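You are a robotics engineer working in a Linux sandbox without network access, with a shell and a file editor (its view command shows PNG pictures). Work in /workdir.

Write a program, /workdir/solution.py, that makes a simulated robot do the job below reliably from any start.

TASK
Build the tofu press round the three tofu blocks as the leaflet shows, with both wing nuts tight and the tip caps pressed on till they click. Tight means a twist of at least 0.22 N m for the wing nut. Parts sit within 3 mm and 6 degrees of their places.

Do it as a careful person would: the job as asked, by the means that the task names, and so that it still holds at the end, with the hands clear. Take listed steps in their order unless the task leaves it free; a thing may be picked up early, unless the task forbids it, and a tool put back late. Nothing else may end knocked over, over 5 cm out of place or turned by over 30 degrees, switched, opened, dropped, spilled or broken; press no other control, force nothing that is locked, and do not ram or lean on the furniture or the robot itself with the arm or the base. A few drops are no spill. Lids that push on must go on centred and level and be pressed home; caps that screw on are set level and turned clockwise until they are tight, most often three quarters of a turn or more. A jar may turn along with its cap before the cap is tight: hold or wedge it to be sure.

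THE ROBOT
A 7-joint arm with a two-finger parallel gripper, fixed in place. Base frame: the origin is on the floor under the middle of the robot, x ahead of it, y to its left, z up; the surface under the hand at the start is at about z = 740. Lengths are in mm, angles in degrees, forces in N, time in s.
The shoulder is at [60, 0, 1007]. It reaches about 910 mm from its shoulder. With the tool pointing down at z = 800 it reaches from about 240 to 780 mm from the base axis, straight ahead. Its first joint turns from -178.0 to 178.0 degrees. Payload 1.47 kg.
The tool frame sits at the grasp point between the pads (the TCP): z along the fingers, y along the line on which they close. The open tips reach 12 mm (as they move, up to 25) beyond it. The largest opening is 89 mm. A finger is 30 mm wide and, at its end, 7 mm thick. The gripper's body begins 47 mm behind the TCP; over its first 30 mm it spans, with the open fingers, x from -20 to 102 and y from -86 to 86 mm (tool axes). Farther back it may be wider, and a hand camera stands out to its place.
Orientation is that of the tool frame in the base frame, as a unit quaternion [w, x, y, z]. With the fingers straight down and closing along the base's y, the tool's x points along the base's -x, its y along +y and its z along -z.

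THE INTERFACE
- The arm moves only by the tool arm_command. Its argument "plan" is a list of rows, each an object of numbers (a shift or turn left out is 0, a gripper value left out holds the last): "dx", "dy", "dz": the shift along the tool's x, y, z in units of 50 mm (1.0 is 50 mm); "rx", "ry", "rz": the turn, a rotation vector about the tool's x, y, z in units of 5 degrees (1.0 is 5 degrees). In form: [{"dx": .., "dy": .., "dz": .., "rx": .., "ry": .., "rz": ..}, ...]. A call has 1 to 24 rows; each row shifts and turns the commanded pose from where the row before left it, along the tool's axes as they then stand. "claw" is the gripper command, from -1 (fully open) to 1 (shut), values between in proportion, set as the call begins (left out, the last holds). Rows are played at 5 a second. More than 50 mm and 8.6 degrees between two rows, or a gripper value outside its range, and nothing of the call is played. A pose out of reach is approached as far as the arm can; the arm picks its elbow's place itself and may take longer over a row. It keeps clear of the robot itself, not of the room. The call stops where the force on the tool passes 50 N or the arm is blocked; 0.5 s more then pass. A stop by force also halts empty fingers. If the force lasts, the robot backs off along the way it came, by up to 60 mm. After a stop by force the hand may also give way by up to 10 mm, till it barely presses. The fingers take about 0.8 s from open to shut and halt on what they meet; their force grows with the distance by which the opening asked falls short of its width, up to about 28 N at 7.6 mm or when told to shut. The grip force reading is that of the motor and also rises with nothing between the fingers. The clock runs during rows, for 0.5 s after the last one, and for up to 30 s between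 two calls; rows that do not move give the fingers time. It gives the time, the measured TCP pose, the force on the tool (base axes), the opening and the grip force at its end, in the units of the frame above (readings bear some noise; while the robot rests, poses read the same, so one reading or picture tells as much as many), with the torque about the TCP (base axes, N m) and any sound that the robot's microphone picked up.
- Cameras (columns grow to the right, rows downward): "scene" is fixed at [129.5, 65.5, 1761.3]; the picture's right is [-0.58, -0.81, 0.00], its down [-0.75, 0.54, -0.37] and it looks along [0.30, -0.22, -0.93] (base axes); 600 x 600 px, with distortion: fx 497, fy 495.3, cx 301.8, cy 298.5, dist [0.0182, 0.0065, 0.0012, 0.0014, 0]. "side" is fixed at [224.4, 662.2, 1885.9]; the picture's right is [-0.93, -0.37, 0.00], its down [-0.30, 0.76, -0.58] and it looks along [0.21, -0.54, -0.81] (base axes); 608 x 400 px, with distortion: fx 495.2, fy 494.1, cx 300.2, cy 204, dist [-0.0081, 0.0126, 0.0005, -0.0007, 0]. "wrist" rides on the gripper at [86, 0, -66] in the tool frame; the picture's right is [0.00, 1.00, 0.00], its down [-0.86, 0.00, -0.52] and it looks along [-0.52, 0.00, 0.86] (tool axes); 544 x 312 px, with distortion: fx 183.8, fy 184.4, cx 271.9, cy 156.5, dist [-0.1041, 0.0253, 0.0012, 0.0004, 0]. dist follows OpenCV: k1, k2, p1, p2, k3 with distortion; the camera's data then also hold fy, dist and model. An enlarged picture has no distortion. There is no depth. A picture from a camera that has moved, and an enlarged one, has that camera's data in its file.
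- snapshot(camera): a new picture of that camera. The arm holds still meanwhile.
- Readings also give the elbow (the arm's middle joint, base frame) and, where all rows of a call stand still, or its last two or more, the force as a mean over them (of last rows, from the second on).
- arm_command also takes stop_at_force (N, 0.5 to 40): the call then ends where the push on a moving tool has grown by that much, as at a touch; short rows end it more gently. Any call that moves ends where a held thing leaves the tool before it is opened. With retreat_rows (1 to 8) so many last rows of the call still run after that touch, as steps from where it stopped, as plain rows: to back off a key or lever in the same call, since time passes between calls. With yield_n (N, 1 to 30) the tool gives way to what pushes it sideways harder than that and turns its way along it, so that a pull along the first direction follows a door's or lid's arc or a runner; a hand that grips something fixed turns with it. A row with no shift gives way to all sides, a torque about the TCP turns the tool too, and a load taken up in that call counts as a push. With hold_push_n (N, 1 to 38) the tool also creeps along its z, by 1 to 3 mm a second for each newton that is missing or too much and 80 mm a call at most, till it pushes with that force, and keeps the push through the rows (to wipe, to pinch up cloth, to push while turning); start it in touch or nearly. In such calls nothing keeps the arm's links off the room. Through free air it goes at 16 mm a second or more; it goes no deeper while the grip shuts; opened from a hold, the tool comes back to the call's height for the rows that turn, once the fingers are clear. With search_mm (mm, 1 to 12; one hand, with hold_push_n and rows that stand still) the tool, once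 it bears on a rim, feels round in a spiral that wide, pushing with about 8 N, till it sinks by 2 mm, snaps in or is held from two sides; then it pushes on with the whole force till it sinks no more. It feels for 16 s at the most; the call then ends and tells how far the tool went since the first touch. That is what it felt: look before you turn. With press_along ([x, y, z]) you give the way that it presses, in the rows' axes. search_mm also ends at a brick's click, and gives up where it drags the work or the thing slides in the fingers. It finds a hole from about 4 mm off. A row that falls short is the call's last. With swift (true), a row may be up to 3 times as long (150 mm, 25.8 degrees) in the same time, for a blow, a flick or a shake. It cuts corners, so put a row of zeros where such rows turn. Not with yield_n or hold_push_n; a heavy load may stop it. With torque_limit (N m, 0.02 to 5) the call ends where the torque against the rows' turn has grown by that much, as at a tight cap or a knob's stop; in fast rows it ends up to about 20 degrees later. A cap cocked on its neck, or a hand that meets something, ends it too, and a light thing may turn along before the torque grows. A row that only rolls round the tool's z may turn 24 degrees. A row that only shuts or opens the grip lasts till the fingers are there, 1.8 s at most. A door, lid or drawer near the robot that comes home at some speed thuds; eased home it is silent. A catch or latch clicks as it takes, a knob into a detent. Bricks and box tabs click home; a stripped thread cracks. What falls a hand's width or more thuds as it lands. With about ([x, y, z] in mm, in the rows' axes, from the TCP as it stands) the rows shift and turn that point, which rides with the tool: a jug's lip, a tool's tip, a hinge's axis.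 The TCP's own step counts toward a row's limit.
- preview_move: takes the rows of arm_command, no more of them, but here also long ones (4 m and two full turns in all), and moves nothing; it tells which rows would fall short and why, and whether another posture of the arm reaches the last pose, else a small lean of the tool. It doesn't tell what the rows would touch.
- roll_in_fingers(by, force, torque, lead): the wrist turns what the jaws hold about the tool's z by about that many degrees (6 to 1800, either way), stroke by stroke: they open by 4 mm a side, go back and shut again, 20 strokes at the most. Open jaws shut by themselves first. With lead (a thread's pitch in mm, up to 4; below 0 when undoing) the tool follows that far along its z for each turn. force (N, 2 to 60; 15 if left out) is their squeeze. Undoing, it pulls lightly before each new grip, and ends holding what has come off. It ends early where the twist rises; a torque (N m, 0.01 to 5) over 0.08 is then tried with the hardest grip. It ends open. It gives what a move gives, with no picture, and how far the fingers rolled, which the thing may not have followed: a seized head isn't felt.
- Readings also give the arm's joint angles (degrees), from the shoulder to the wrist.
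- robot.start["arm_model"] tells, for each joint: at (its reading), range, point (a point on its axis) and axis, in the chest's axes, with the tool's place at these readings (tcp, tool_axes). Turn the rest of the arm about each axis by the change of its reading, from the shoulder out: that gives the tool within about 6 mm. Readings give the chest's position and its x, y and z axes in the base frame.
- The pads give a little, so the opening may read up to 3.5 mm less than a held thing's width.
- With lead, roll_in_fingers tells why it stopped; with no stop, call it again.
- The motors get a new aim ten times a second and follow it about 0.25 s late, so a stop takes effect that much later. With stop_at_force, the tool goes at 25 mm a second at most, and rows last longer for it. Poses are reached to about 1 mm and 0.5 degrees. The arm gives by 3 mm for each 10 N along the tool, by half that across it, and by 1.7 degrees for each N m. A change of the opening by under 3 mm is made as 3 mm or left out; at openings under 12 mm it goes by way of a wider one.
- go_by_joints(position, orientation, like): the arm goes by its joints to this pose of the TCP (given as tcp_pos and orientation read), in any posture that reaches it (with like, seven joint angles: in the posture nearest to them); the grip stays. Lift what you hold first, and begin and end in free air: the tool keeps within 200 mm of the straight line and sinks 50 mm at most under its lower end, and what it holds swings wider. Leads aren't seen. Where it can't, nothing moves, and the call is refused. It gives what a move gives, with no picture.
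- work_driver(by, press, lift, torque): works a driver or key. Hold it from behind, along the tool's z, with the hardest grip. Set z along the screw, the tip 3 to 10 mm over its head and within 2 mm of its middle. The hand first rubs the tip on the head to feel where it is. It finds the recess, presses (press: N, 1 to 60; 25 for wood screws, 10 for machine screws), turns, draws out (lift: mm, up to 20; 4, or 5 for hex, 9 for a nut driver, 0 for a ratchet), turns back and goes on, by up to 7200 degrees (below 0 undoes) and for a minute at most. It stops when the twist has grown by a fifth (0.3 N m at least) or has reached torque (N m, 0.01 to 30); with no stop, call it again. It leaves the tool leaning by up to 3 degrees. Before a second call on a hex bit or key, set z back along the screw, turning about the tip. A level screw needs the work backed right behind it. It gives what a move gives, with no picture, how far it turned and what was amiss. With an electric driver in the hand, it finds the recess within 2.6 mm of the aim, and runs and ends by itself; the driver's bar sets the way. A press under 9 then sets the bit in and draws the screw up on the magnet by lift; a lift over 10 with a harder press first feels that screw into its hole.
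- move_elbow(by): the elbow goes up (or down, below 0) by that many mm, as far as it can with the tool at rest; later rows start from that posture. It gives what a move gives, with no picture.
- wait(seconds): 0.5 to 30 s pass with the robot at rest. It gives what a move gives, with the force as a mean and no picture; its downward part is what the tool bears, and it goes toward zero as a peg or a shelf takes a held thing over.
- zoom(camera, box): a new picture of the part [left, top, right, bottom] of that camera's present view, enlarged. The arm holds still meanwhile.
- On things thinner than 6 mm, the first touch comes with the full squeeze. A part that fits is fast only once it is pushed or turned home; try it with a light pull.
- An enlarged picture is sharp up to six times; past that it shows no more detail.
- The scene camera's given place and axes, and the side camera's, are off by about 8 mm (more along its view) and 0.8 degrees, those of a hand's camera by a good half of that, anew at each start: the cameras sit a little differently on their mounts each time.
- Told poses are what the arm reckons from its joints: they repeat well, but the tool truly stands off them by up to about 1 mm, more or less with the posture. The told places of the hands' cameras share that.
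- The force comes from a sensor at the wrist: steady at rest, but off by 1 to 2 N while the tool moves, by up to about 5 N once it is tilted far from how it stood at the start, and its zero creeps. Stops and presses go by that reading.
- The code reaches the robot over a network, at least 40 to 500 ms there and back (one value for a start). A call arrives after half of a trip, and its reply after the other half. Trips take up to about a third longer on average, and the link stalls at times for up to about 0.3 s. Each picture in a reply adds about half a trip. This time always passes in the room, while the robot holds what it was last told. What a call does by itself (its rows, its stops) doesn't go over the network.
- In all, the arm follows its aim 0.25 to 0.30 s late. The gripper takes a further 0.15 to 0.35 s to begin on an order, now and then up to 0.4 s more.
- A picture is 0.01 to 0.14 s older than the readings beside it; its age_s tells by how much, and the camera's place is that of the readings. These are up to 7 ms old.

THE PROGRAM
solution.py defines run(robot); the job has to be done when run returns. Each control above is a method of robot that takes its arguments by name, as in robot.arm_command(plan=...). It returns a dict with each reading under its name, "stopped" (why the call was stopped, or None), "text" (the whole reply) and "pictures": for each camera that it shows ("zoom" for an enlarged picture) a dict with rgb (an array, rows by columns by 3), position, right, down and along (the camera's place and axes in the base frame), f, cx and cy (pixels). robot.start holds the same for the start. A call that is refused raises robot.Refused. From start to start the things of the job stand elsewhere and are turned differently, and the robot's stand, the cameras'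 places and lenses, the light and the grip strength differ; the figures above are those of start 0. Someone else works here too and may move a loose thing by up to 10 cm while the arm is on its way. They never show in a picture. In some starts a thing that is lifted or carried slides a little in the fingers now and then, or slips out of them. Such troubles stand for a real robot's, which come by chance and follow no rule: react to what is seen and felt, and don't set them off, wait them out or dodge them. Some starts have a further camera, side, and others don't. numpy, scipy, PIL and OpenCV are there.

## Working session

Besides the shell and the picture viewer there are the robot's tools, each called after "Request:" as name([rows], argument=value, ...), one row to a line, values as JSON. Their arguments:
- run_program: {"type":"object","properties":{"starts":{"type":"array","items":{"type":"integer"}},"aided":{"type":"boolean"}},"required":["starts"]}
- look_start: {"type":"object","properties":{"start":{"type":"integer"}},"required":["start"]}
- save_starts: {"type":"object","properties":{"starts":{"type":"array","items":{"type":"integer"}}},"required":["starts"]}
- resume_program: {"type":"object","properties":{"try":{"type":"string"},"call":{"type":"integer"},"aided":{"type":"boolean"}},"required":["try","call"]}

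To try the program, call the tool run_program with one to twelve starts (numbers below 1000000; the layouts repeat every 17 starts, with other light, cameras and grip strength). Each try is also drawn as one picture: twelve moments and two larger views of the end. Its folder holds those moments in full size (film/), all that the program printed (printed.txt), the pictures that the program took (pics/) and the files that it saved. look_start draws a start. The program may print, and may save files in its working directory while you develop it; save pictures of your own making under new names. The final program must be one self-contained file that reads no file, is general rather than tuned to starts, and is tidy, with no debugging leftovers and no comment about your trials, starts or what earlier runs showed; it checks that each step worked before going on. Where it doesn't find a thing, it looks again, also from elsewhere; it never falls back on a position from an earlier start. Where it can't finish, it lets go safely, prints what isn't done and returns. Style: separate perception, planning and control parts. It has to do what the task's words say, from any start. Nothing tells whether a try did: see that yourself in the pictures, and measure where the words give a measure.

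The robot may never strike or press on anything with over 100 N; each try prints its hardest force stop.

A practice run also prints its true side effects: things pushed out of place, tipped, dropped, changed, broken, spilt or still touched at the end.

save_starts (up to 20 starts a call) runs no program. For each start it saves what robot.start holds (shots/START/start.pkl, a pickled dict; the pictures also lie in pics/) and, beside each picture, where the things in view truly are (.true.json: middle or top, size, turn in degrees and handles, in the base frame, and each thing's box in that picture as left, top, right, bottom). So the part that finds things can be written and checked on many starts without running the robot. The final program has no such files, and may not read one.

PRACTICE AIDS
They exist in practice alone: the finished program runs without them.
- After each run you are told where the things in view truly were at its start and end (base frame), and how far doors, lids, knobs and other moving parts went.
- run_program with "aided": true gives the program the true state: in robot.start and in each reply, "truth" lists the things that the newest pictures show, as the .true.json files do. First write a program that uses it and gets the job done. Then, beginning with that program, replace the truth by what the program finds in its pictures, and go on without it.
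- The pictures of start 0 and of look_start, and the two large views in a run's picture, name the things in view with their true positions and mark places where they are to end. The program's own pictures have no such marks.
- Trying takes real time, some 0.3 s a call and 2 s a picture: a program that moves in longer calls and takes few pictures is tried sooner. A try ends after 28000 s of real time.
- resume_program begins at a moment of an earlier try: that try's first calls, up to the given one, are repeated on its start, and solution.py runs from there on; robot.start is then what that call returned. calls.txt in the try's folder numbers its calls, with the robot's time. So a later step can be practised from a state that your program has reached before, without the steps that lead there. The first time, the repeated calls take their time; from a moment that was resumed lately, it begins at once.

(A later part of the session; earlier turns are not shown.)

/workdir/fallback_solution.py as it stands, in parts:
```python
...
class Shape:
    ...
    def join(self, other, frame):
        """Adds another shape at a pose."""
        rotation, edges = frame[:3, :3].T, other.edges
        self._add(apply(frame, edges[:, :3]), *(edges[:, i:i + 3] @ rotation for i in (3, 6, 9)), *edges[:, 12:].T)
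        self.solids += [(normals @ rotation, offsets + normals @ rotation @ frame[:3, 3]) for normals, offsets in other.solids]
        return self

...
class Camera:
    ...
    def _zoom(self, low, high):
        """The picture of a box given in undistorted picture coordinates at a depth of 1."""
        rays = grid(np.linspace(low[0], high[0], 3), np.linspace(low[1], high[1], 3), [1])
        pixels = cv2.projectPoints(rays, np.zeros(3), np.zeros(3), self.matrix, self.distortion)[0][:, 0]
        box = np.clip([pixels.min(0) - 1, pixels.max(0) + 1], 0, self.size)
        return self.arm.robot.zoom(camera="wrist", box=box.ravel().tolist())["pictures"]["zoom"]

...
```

View /workdir/pics/final_caps.png

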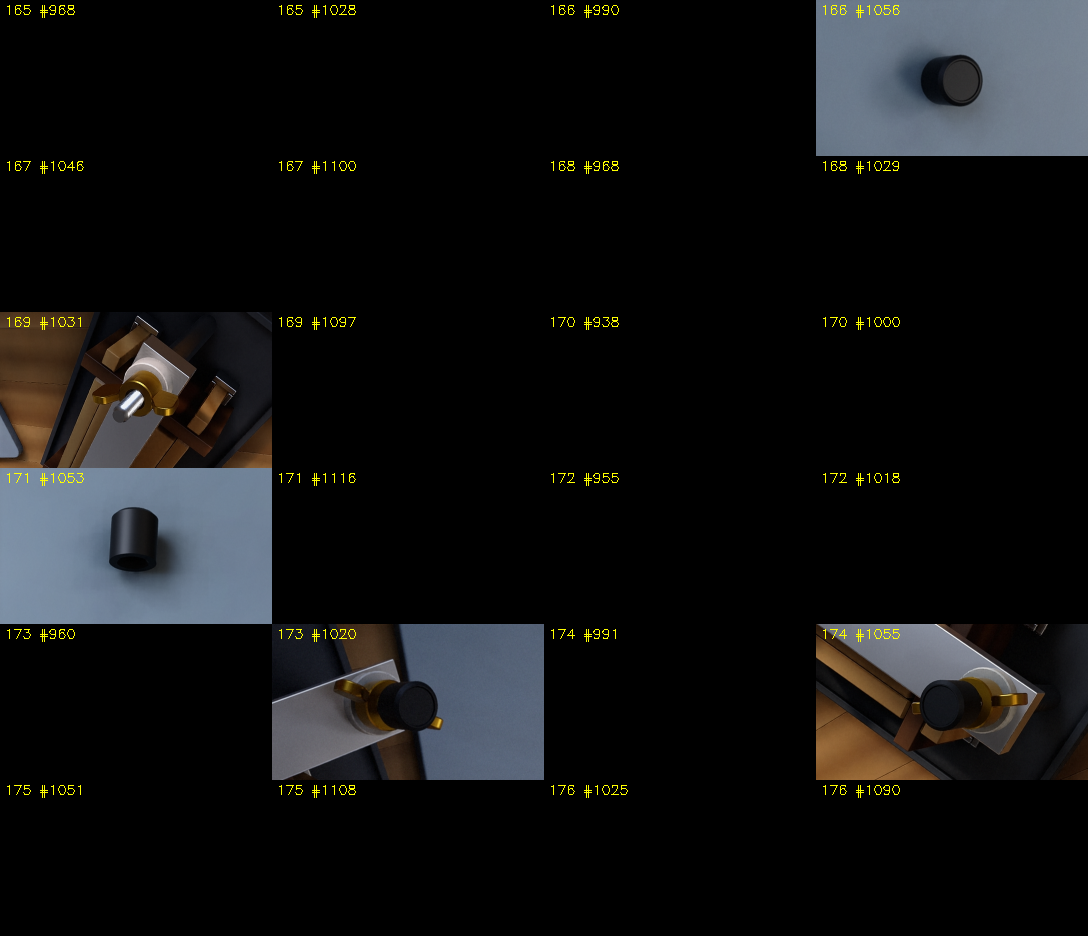

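```bash
cd /workdir && cat > /tmp/mont.py <<'E'
import glob,re,cv2,numpy as np
def load(d):
    L=[l.split() for l in open(d+'/calls.txt') if l[0].isdigit()]
    s=''.join({'go_by_joints':'G','wait':'w','zoom':'z','arm_command':'a','move_elbow':'e'}[l[3]] for l in L)
    files=sorted(glob.glob(d+'/pics/*_zoom.png'),key=lambda x:int(x.split('/')[-1].split('_')[0]))
    return s,files
def tile(d,s,files,e):
    im=cv2.imread(files[s[:e].count('z')-1]); im=cv2.resize(im,(272,156),interpolation=cv2.INTER_AREA)
    im=np.uint8(255*(im/255)**0.7); cv2.putText(im,f'{d[-3:]} #{e}',(4,14),0,0.45,(0,255,255),1); return im
rows=[]
for d in sorted(glob.glob('/workdir/runs/04[34]_*')):
    s,files=load(d); print(d[-3:],s.count('z'),len(files))
    rows.append(np.hstack([tile(d,s,files,m.end()) for m in list(re.finditer(r'Gwa{6,}G+a?wzG+wz',s))[-2:]]))
cv2.imwrite('/workdir/pics/final_caps2.png',np.vstack([np.hstack(rows[i:i+2]) for i in range(0,12,2)]))
rows=[]
for n,e in ((168,412),(171,229),(172,187),(175,151),(175,203),(175,849),(176,510),(176,556)):
    d=glob.glob(f'/workdir/runs/04[34]_start{n}')[0]; s,files=load(d)
    before=[i+1 for i in range(e) if s[i]=='z'][-2:]; after=[m.end() for m in re.finditer(r'G+wz(?=G+wz[aG])',s) if m.start()>e+15][:1]
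    before=[i+1 for i in range(e) if s[i]=='z'][-4:][0:1]+before
    print(n,e,s[e-45:e],s[e:e+40])
    rows.append(np.hstack([tile(d,s,files,k) for k in before+after]))
cv2.imwrite('/workdir/pics/final_searches.png',np.vstack(rows))
E
python /tmp/mont.py
```

```text
165 271 271
166 270 270
167 274 274
168 277 277
169 285 285
170 259 259
171 301 301
172 279 279
173 267 267
174 278 278
175 316 316
176 301 301
168 412 awzzzaawzzzzzzaaaaaaaGawzGwzGwzGwzaGwzaaaaawa GawzzzzGwzzzzGwzzzzGwzGwzGwzGwzaGwzaaaaw
171 229 wawwawzaawzzzzzaaaaaaaaaaaaaawzzzzzaaaawzaaaa GawzzzzGwzzzzGwzzzzGwzGwzaGwzaaaaaawwaww
172 187 wwawzaawzzzzaaaaaaaGawzGGGwzGwzGwzaGwzGawzGwz GwzzzzGwzzzzGwzzzzGwzGwzGwzGwzaGwzaaaaaa
175 151 zzzzaaaaaaGawzGGwzGwzGwzaGwzaaaaaawwawwawzawa GawzzzzGwzzzzGwzzzzGwzGwzGwzGwzaGwzaaaaa
175 203 GwzzzzGwzzzzGwzGwzGwzGwzaGwzaaaaaawwawwawzawa GawzzzzGwzzzzGwzzzzGwzGGwzGGwzGGwzaGwzaa
175 849 aaaaaaaaaaaaaaaaawaaaGawzGwzGwzGwzaGwzGawzGwz GwzzzzGwzzzzGwzzzzGwzGwzGwzGwzaGwzaaaawz
176 510 wzzzaawzzzzzzzaaaaaaaGawzGwzGwzGwzaGwzaaaaawa GawzzzzGwzzzzGwzzzzGwzGwzGwzGwzaGwzaaaaw
176 556 awzzzzGwzzzzGwzzzzGwzGwzGwzGwzaGwzaaaawzzzawa GawzzzzGwzzzzGwzzzzGwzGwzGwzGwzaGwzaaaaw
```

View /workdir/pics/final_caps2.png

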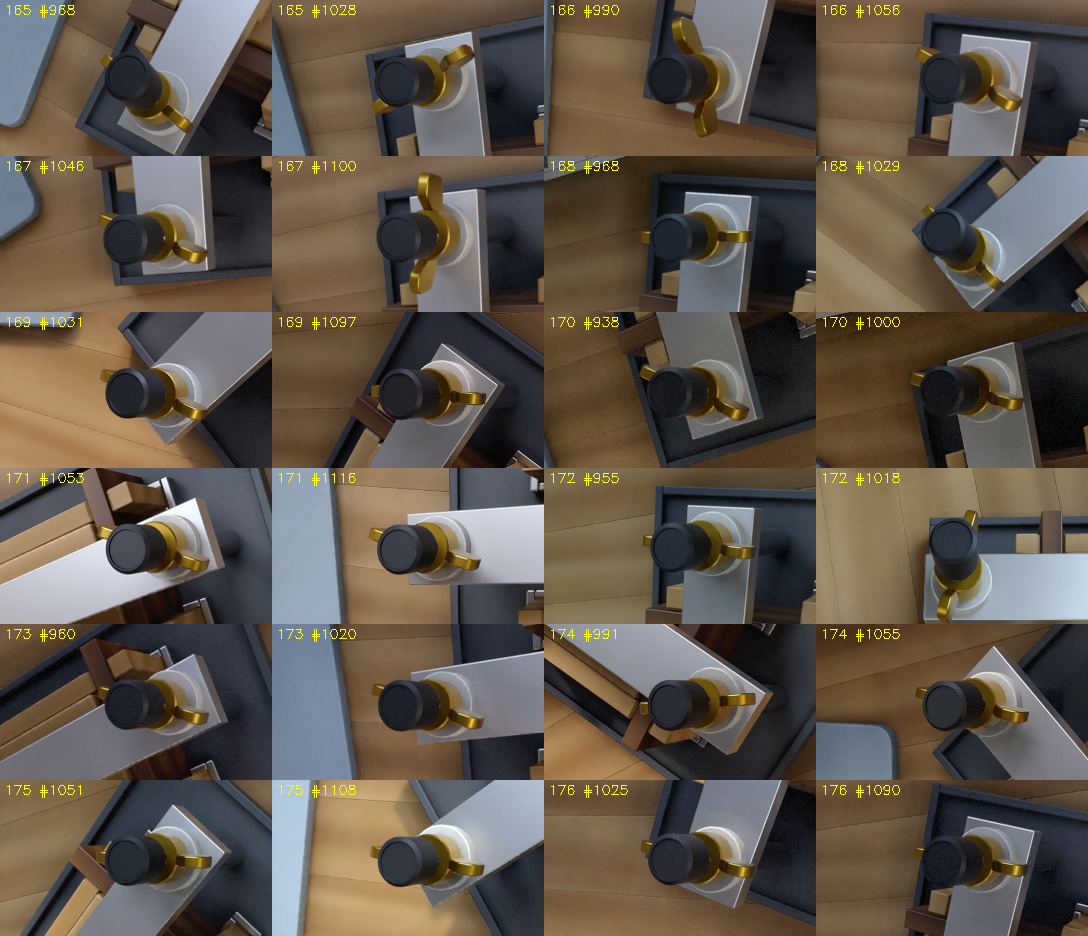

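View /workdir/pics/final_searches.png

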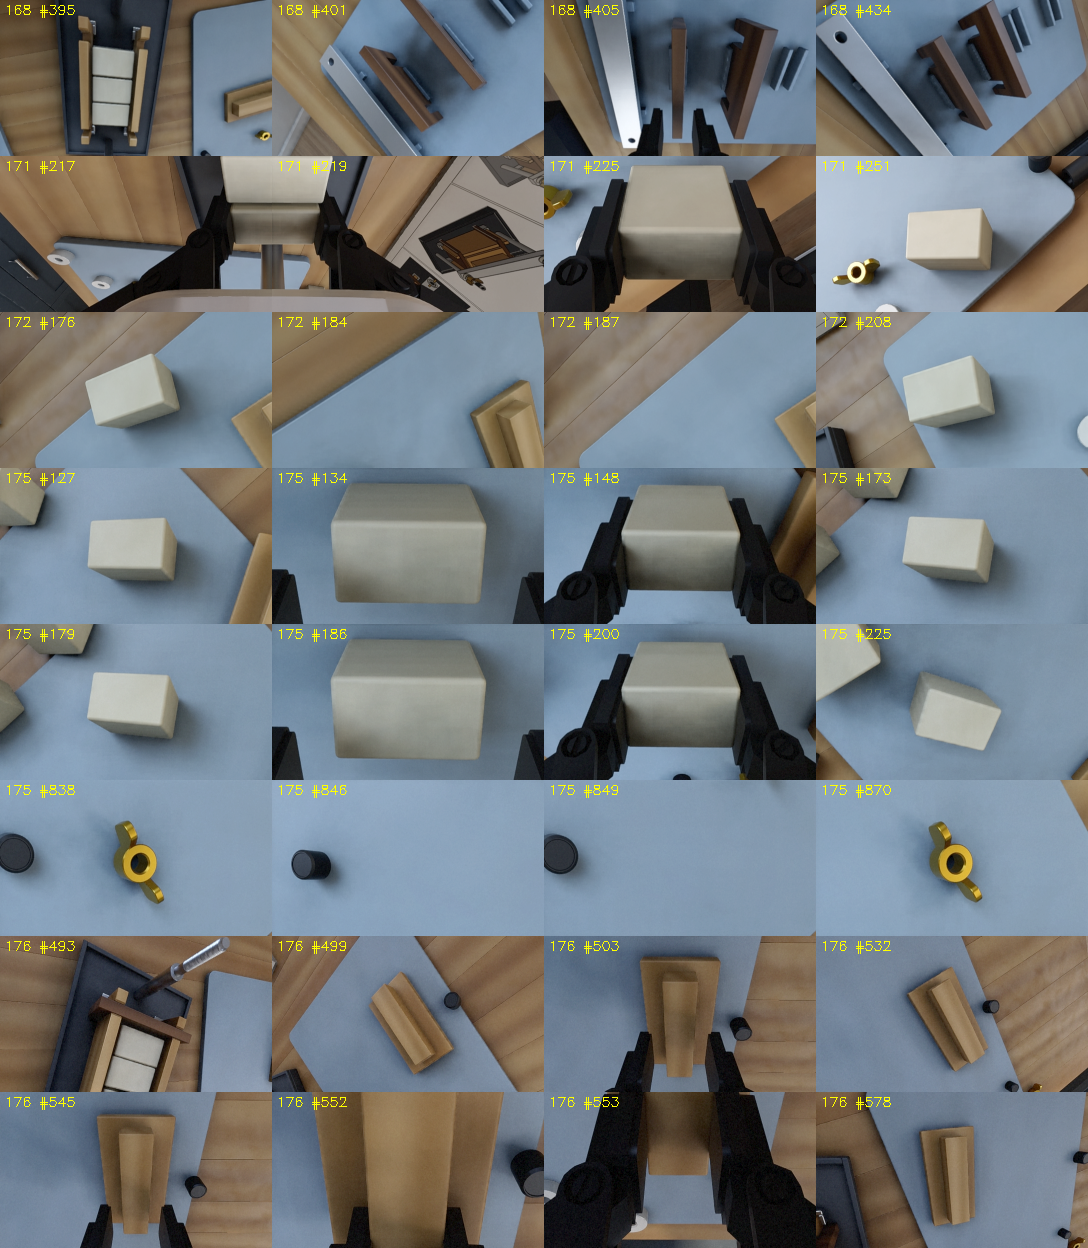

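```bash
cd /workdir && cat > /tmp/meas.py <<'E'
import numpy as np
# base; plate; 3 tofu; long, short, long, short; block; bar; then washers, nuts and cap (x y only)
R={165:"470 -41 -178;470 -41 2;470 -41 -178;503 -40 -178;438 -42 -178;471 -75 -178;412 -42 92;469 -7 -179;528 -39 91;471 -41 2;471 -41 1;373 -44;568 -38;568 -38;372 -44;372 -44",
166:"392 432 40;392 432 40;367 410 -140;417 452 -140;393 432 -140;414 406 -140;348 394 -50;370 458 -140;437 470 -50;393 432 40;393 432 40;317 369;467 495;467 495;318 369;318 369",
167:"410 260 39;409 260 39;410 261 -141;384 239 -141;436 281 39;431 234 -141;364 224 129;388 287 -141;455 297 129;411 261 39;410 261 -141;486 322;333 198;486 322;333 199;333 199",
168:"485 -49 165;485 -49 165;486 -49 -15;517 -57 -15;454 -40 -15;494 -16 165;541 -64 -105;476 -81 165;430 -34 -105;486 -49 164;486 -49 165;580 -75;390 -23;580 -75;580 -75;391 -23",
169:"381 430 -170;381 430 10;414 436 10;381 430 10;350 425 9;387 397 -170;324 420 -80;376 464 -170;439 440 -80;381 430 10;381 430 -170;478 448;284 412;285 413;285 413;478 447",
170:"543 -77 3;542 -78 3;543 -77 -176;576 -75 3;510 -79 3;545 -111 -177;485 -80 93;541 -44 -177;601 -74 93;543 -78 -177;543 -77 3;641 -73;445 -83;641 -72;445 -83;445 -83",
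171:"490 410 143;490 410 143;517 391 143;463 430 143;490 410 143;510 437 143;536 375 -127;470 382 143;444 445 -127;490 410 -37;489 409 -37;568 350;411 469;412 469;412 469;568 351",
172:"425 -18 -11;425 -18 169;424 -18 169;458 -24 -11;393 -12 169;431 16 169;481 -29 -101;418 -51 169;368 -7 -101;425 -18 -11;425 -18 169;522 -36;329 0;329 0;521 -36;521 -36",
173:"517 364 -38;516 364 -38;542 344 143;517 364 -38;491 384 -38;537 391 143;563 328 -127;496 337 143;471 399 -127;516 364 143;517 363 142;439 423;595 303;594 304;439 424;439 424",
174:"537 278 77;536 278 77;544 310 -103;530 246 77;537 278 77;570 271 -103;524 221 168;504 286 -103;549 335 168;537 278 77;537 278 -103;558 373;516 183;558 374;515 182;515 182",
175:"533 -25 127;533 -25 -53;552 -51 -53;513 1 -53;533 -25 -53;560 -4 127;568 -71 -142;505 -45 127;498 22 -143;533 -25 -53;533 -25 127;591 -103;474 53;592 -103;592 -103;474 53",
176:"397 339 28;396 339 -152;426 353 -152;368 324 -152;397 340 -153;412 309 -152;345 312 -62;381 369 -152;448 366 -62;397 339 28;396 339 -153;483 385;310 293;310 294;484 385;484 385"}
C=[(0,0)];T=[(0,0),(33,0),(-33,0)];L=[(0,34),(0,-34)];S=[(58,0),(-58,0)];P=[(98,0),(-98,0)]
for n,s in R.items():
    b,*p=[np.array(x.split(),float) for x in s.split(';')]; a=np.radians(b[2]); M=np.array([[np.cos(a),np.sin(a)],[-np.sin(a),np.cos(a)]])
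    d=[min(np.linalg.norm(M@(q[:2]-b[:2])-np.array(g)) for g in G) for q,G in zip(p,[C,T,T,T,L,S,L,S,C,C]+[P]*5)]
    t=[abs((q[2]-b[2]+45)%90-45) for q in p if len(q)==3]
    print(n,f'{max(d):.1f} mm {max(t):.0f} deg')
E
python /tmp/meas.py; cat runs/04[34]_*/printed.txt | sort | uniq -c; md5sum solution.py runs/044_start176/solution.py
```

```text
165 1.0 mm 1 deg
166 1.2 mm 0 deg
167 1.4 mm 0 deg
168 1.0 mm 1 deg
169 1.7 mm 1 deg
170 1.4 mm 1 deg
171 1.4 mm 0 deg
172 1.1 mm 0 deg
173 1.5 mm 1 deg
174 1.2 mm 1 deg
175 1.0 mm 1 deg
176 1.5 mm 1 deg
     12 The press is built: both wing nuts are tight and both caps have clicked on.
b1d7c57ee8670a9fbb82abefc5580f9f  solution.py
b1d7c57ee8670a9fbb82abefc5580f9f  runs/044_start176/solution.py
```

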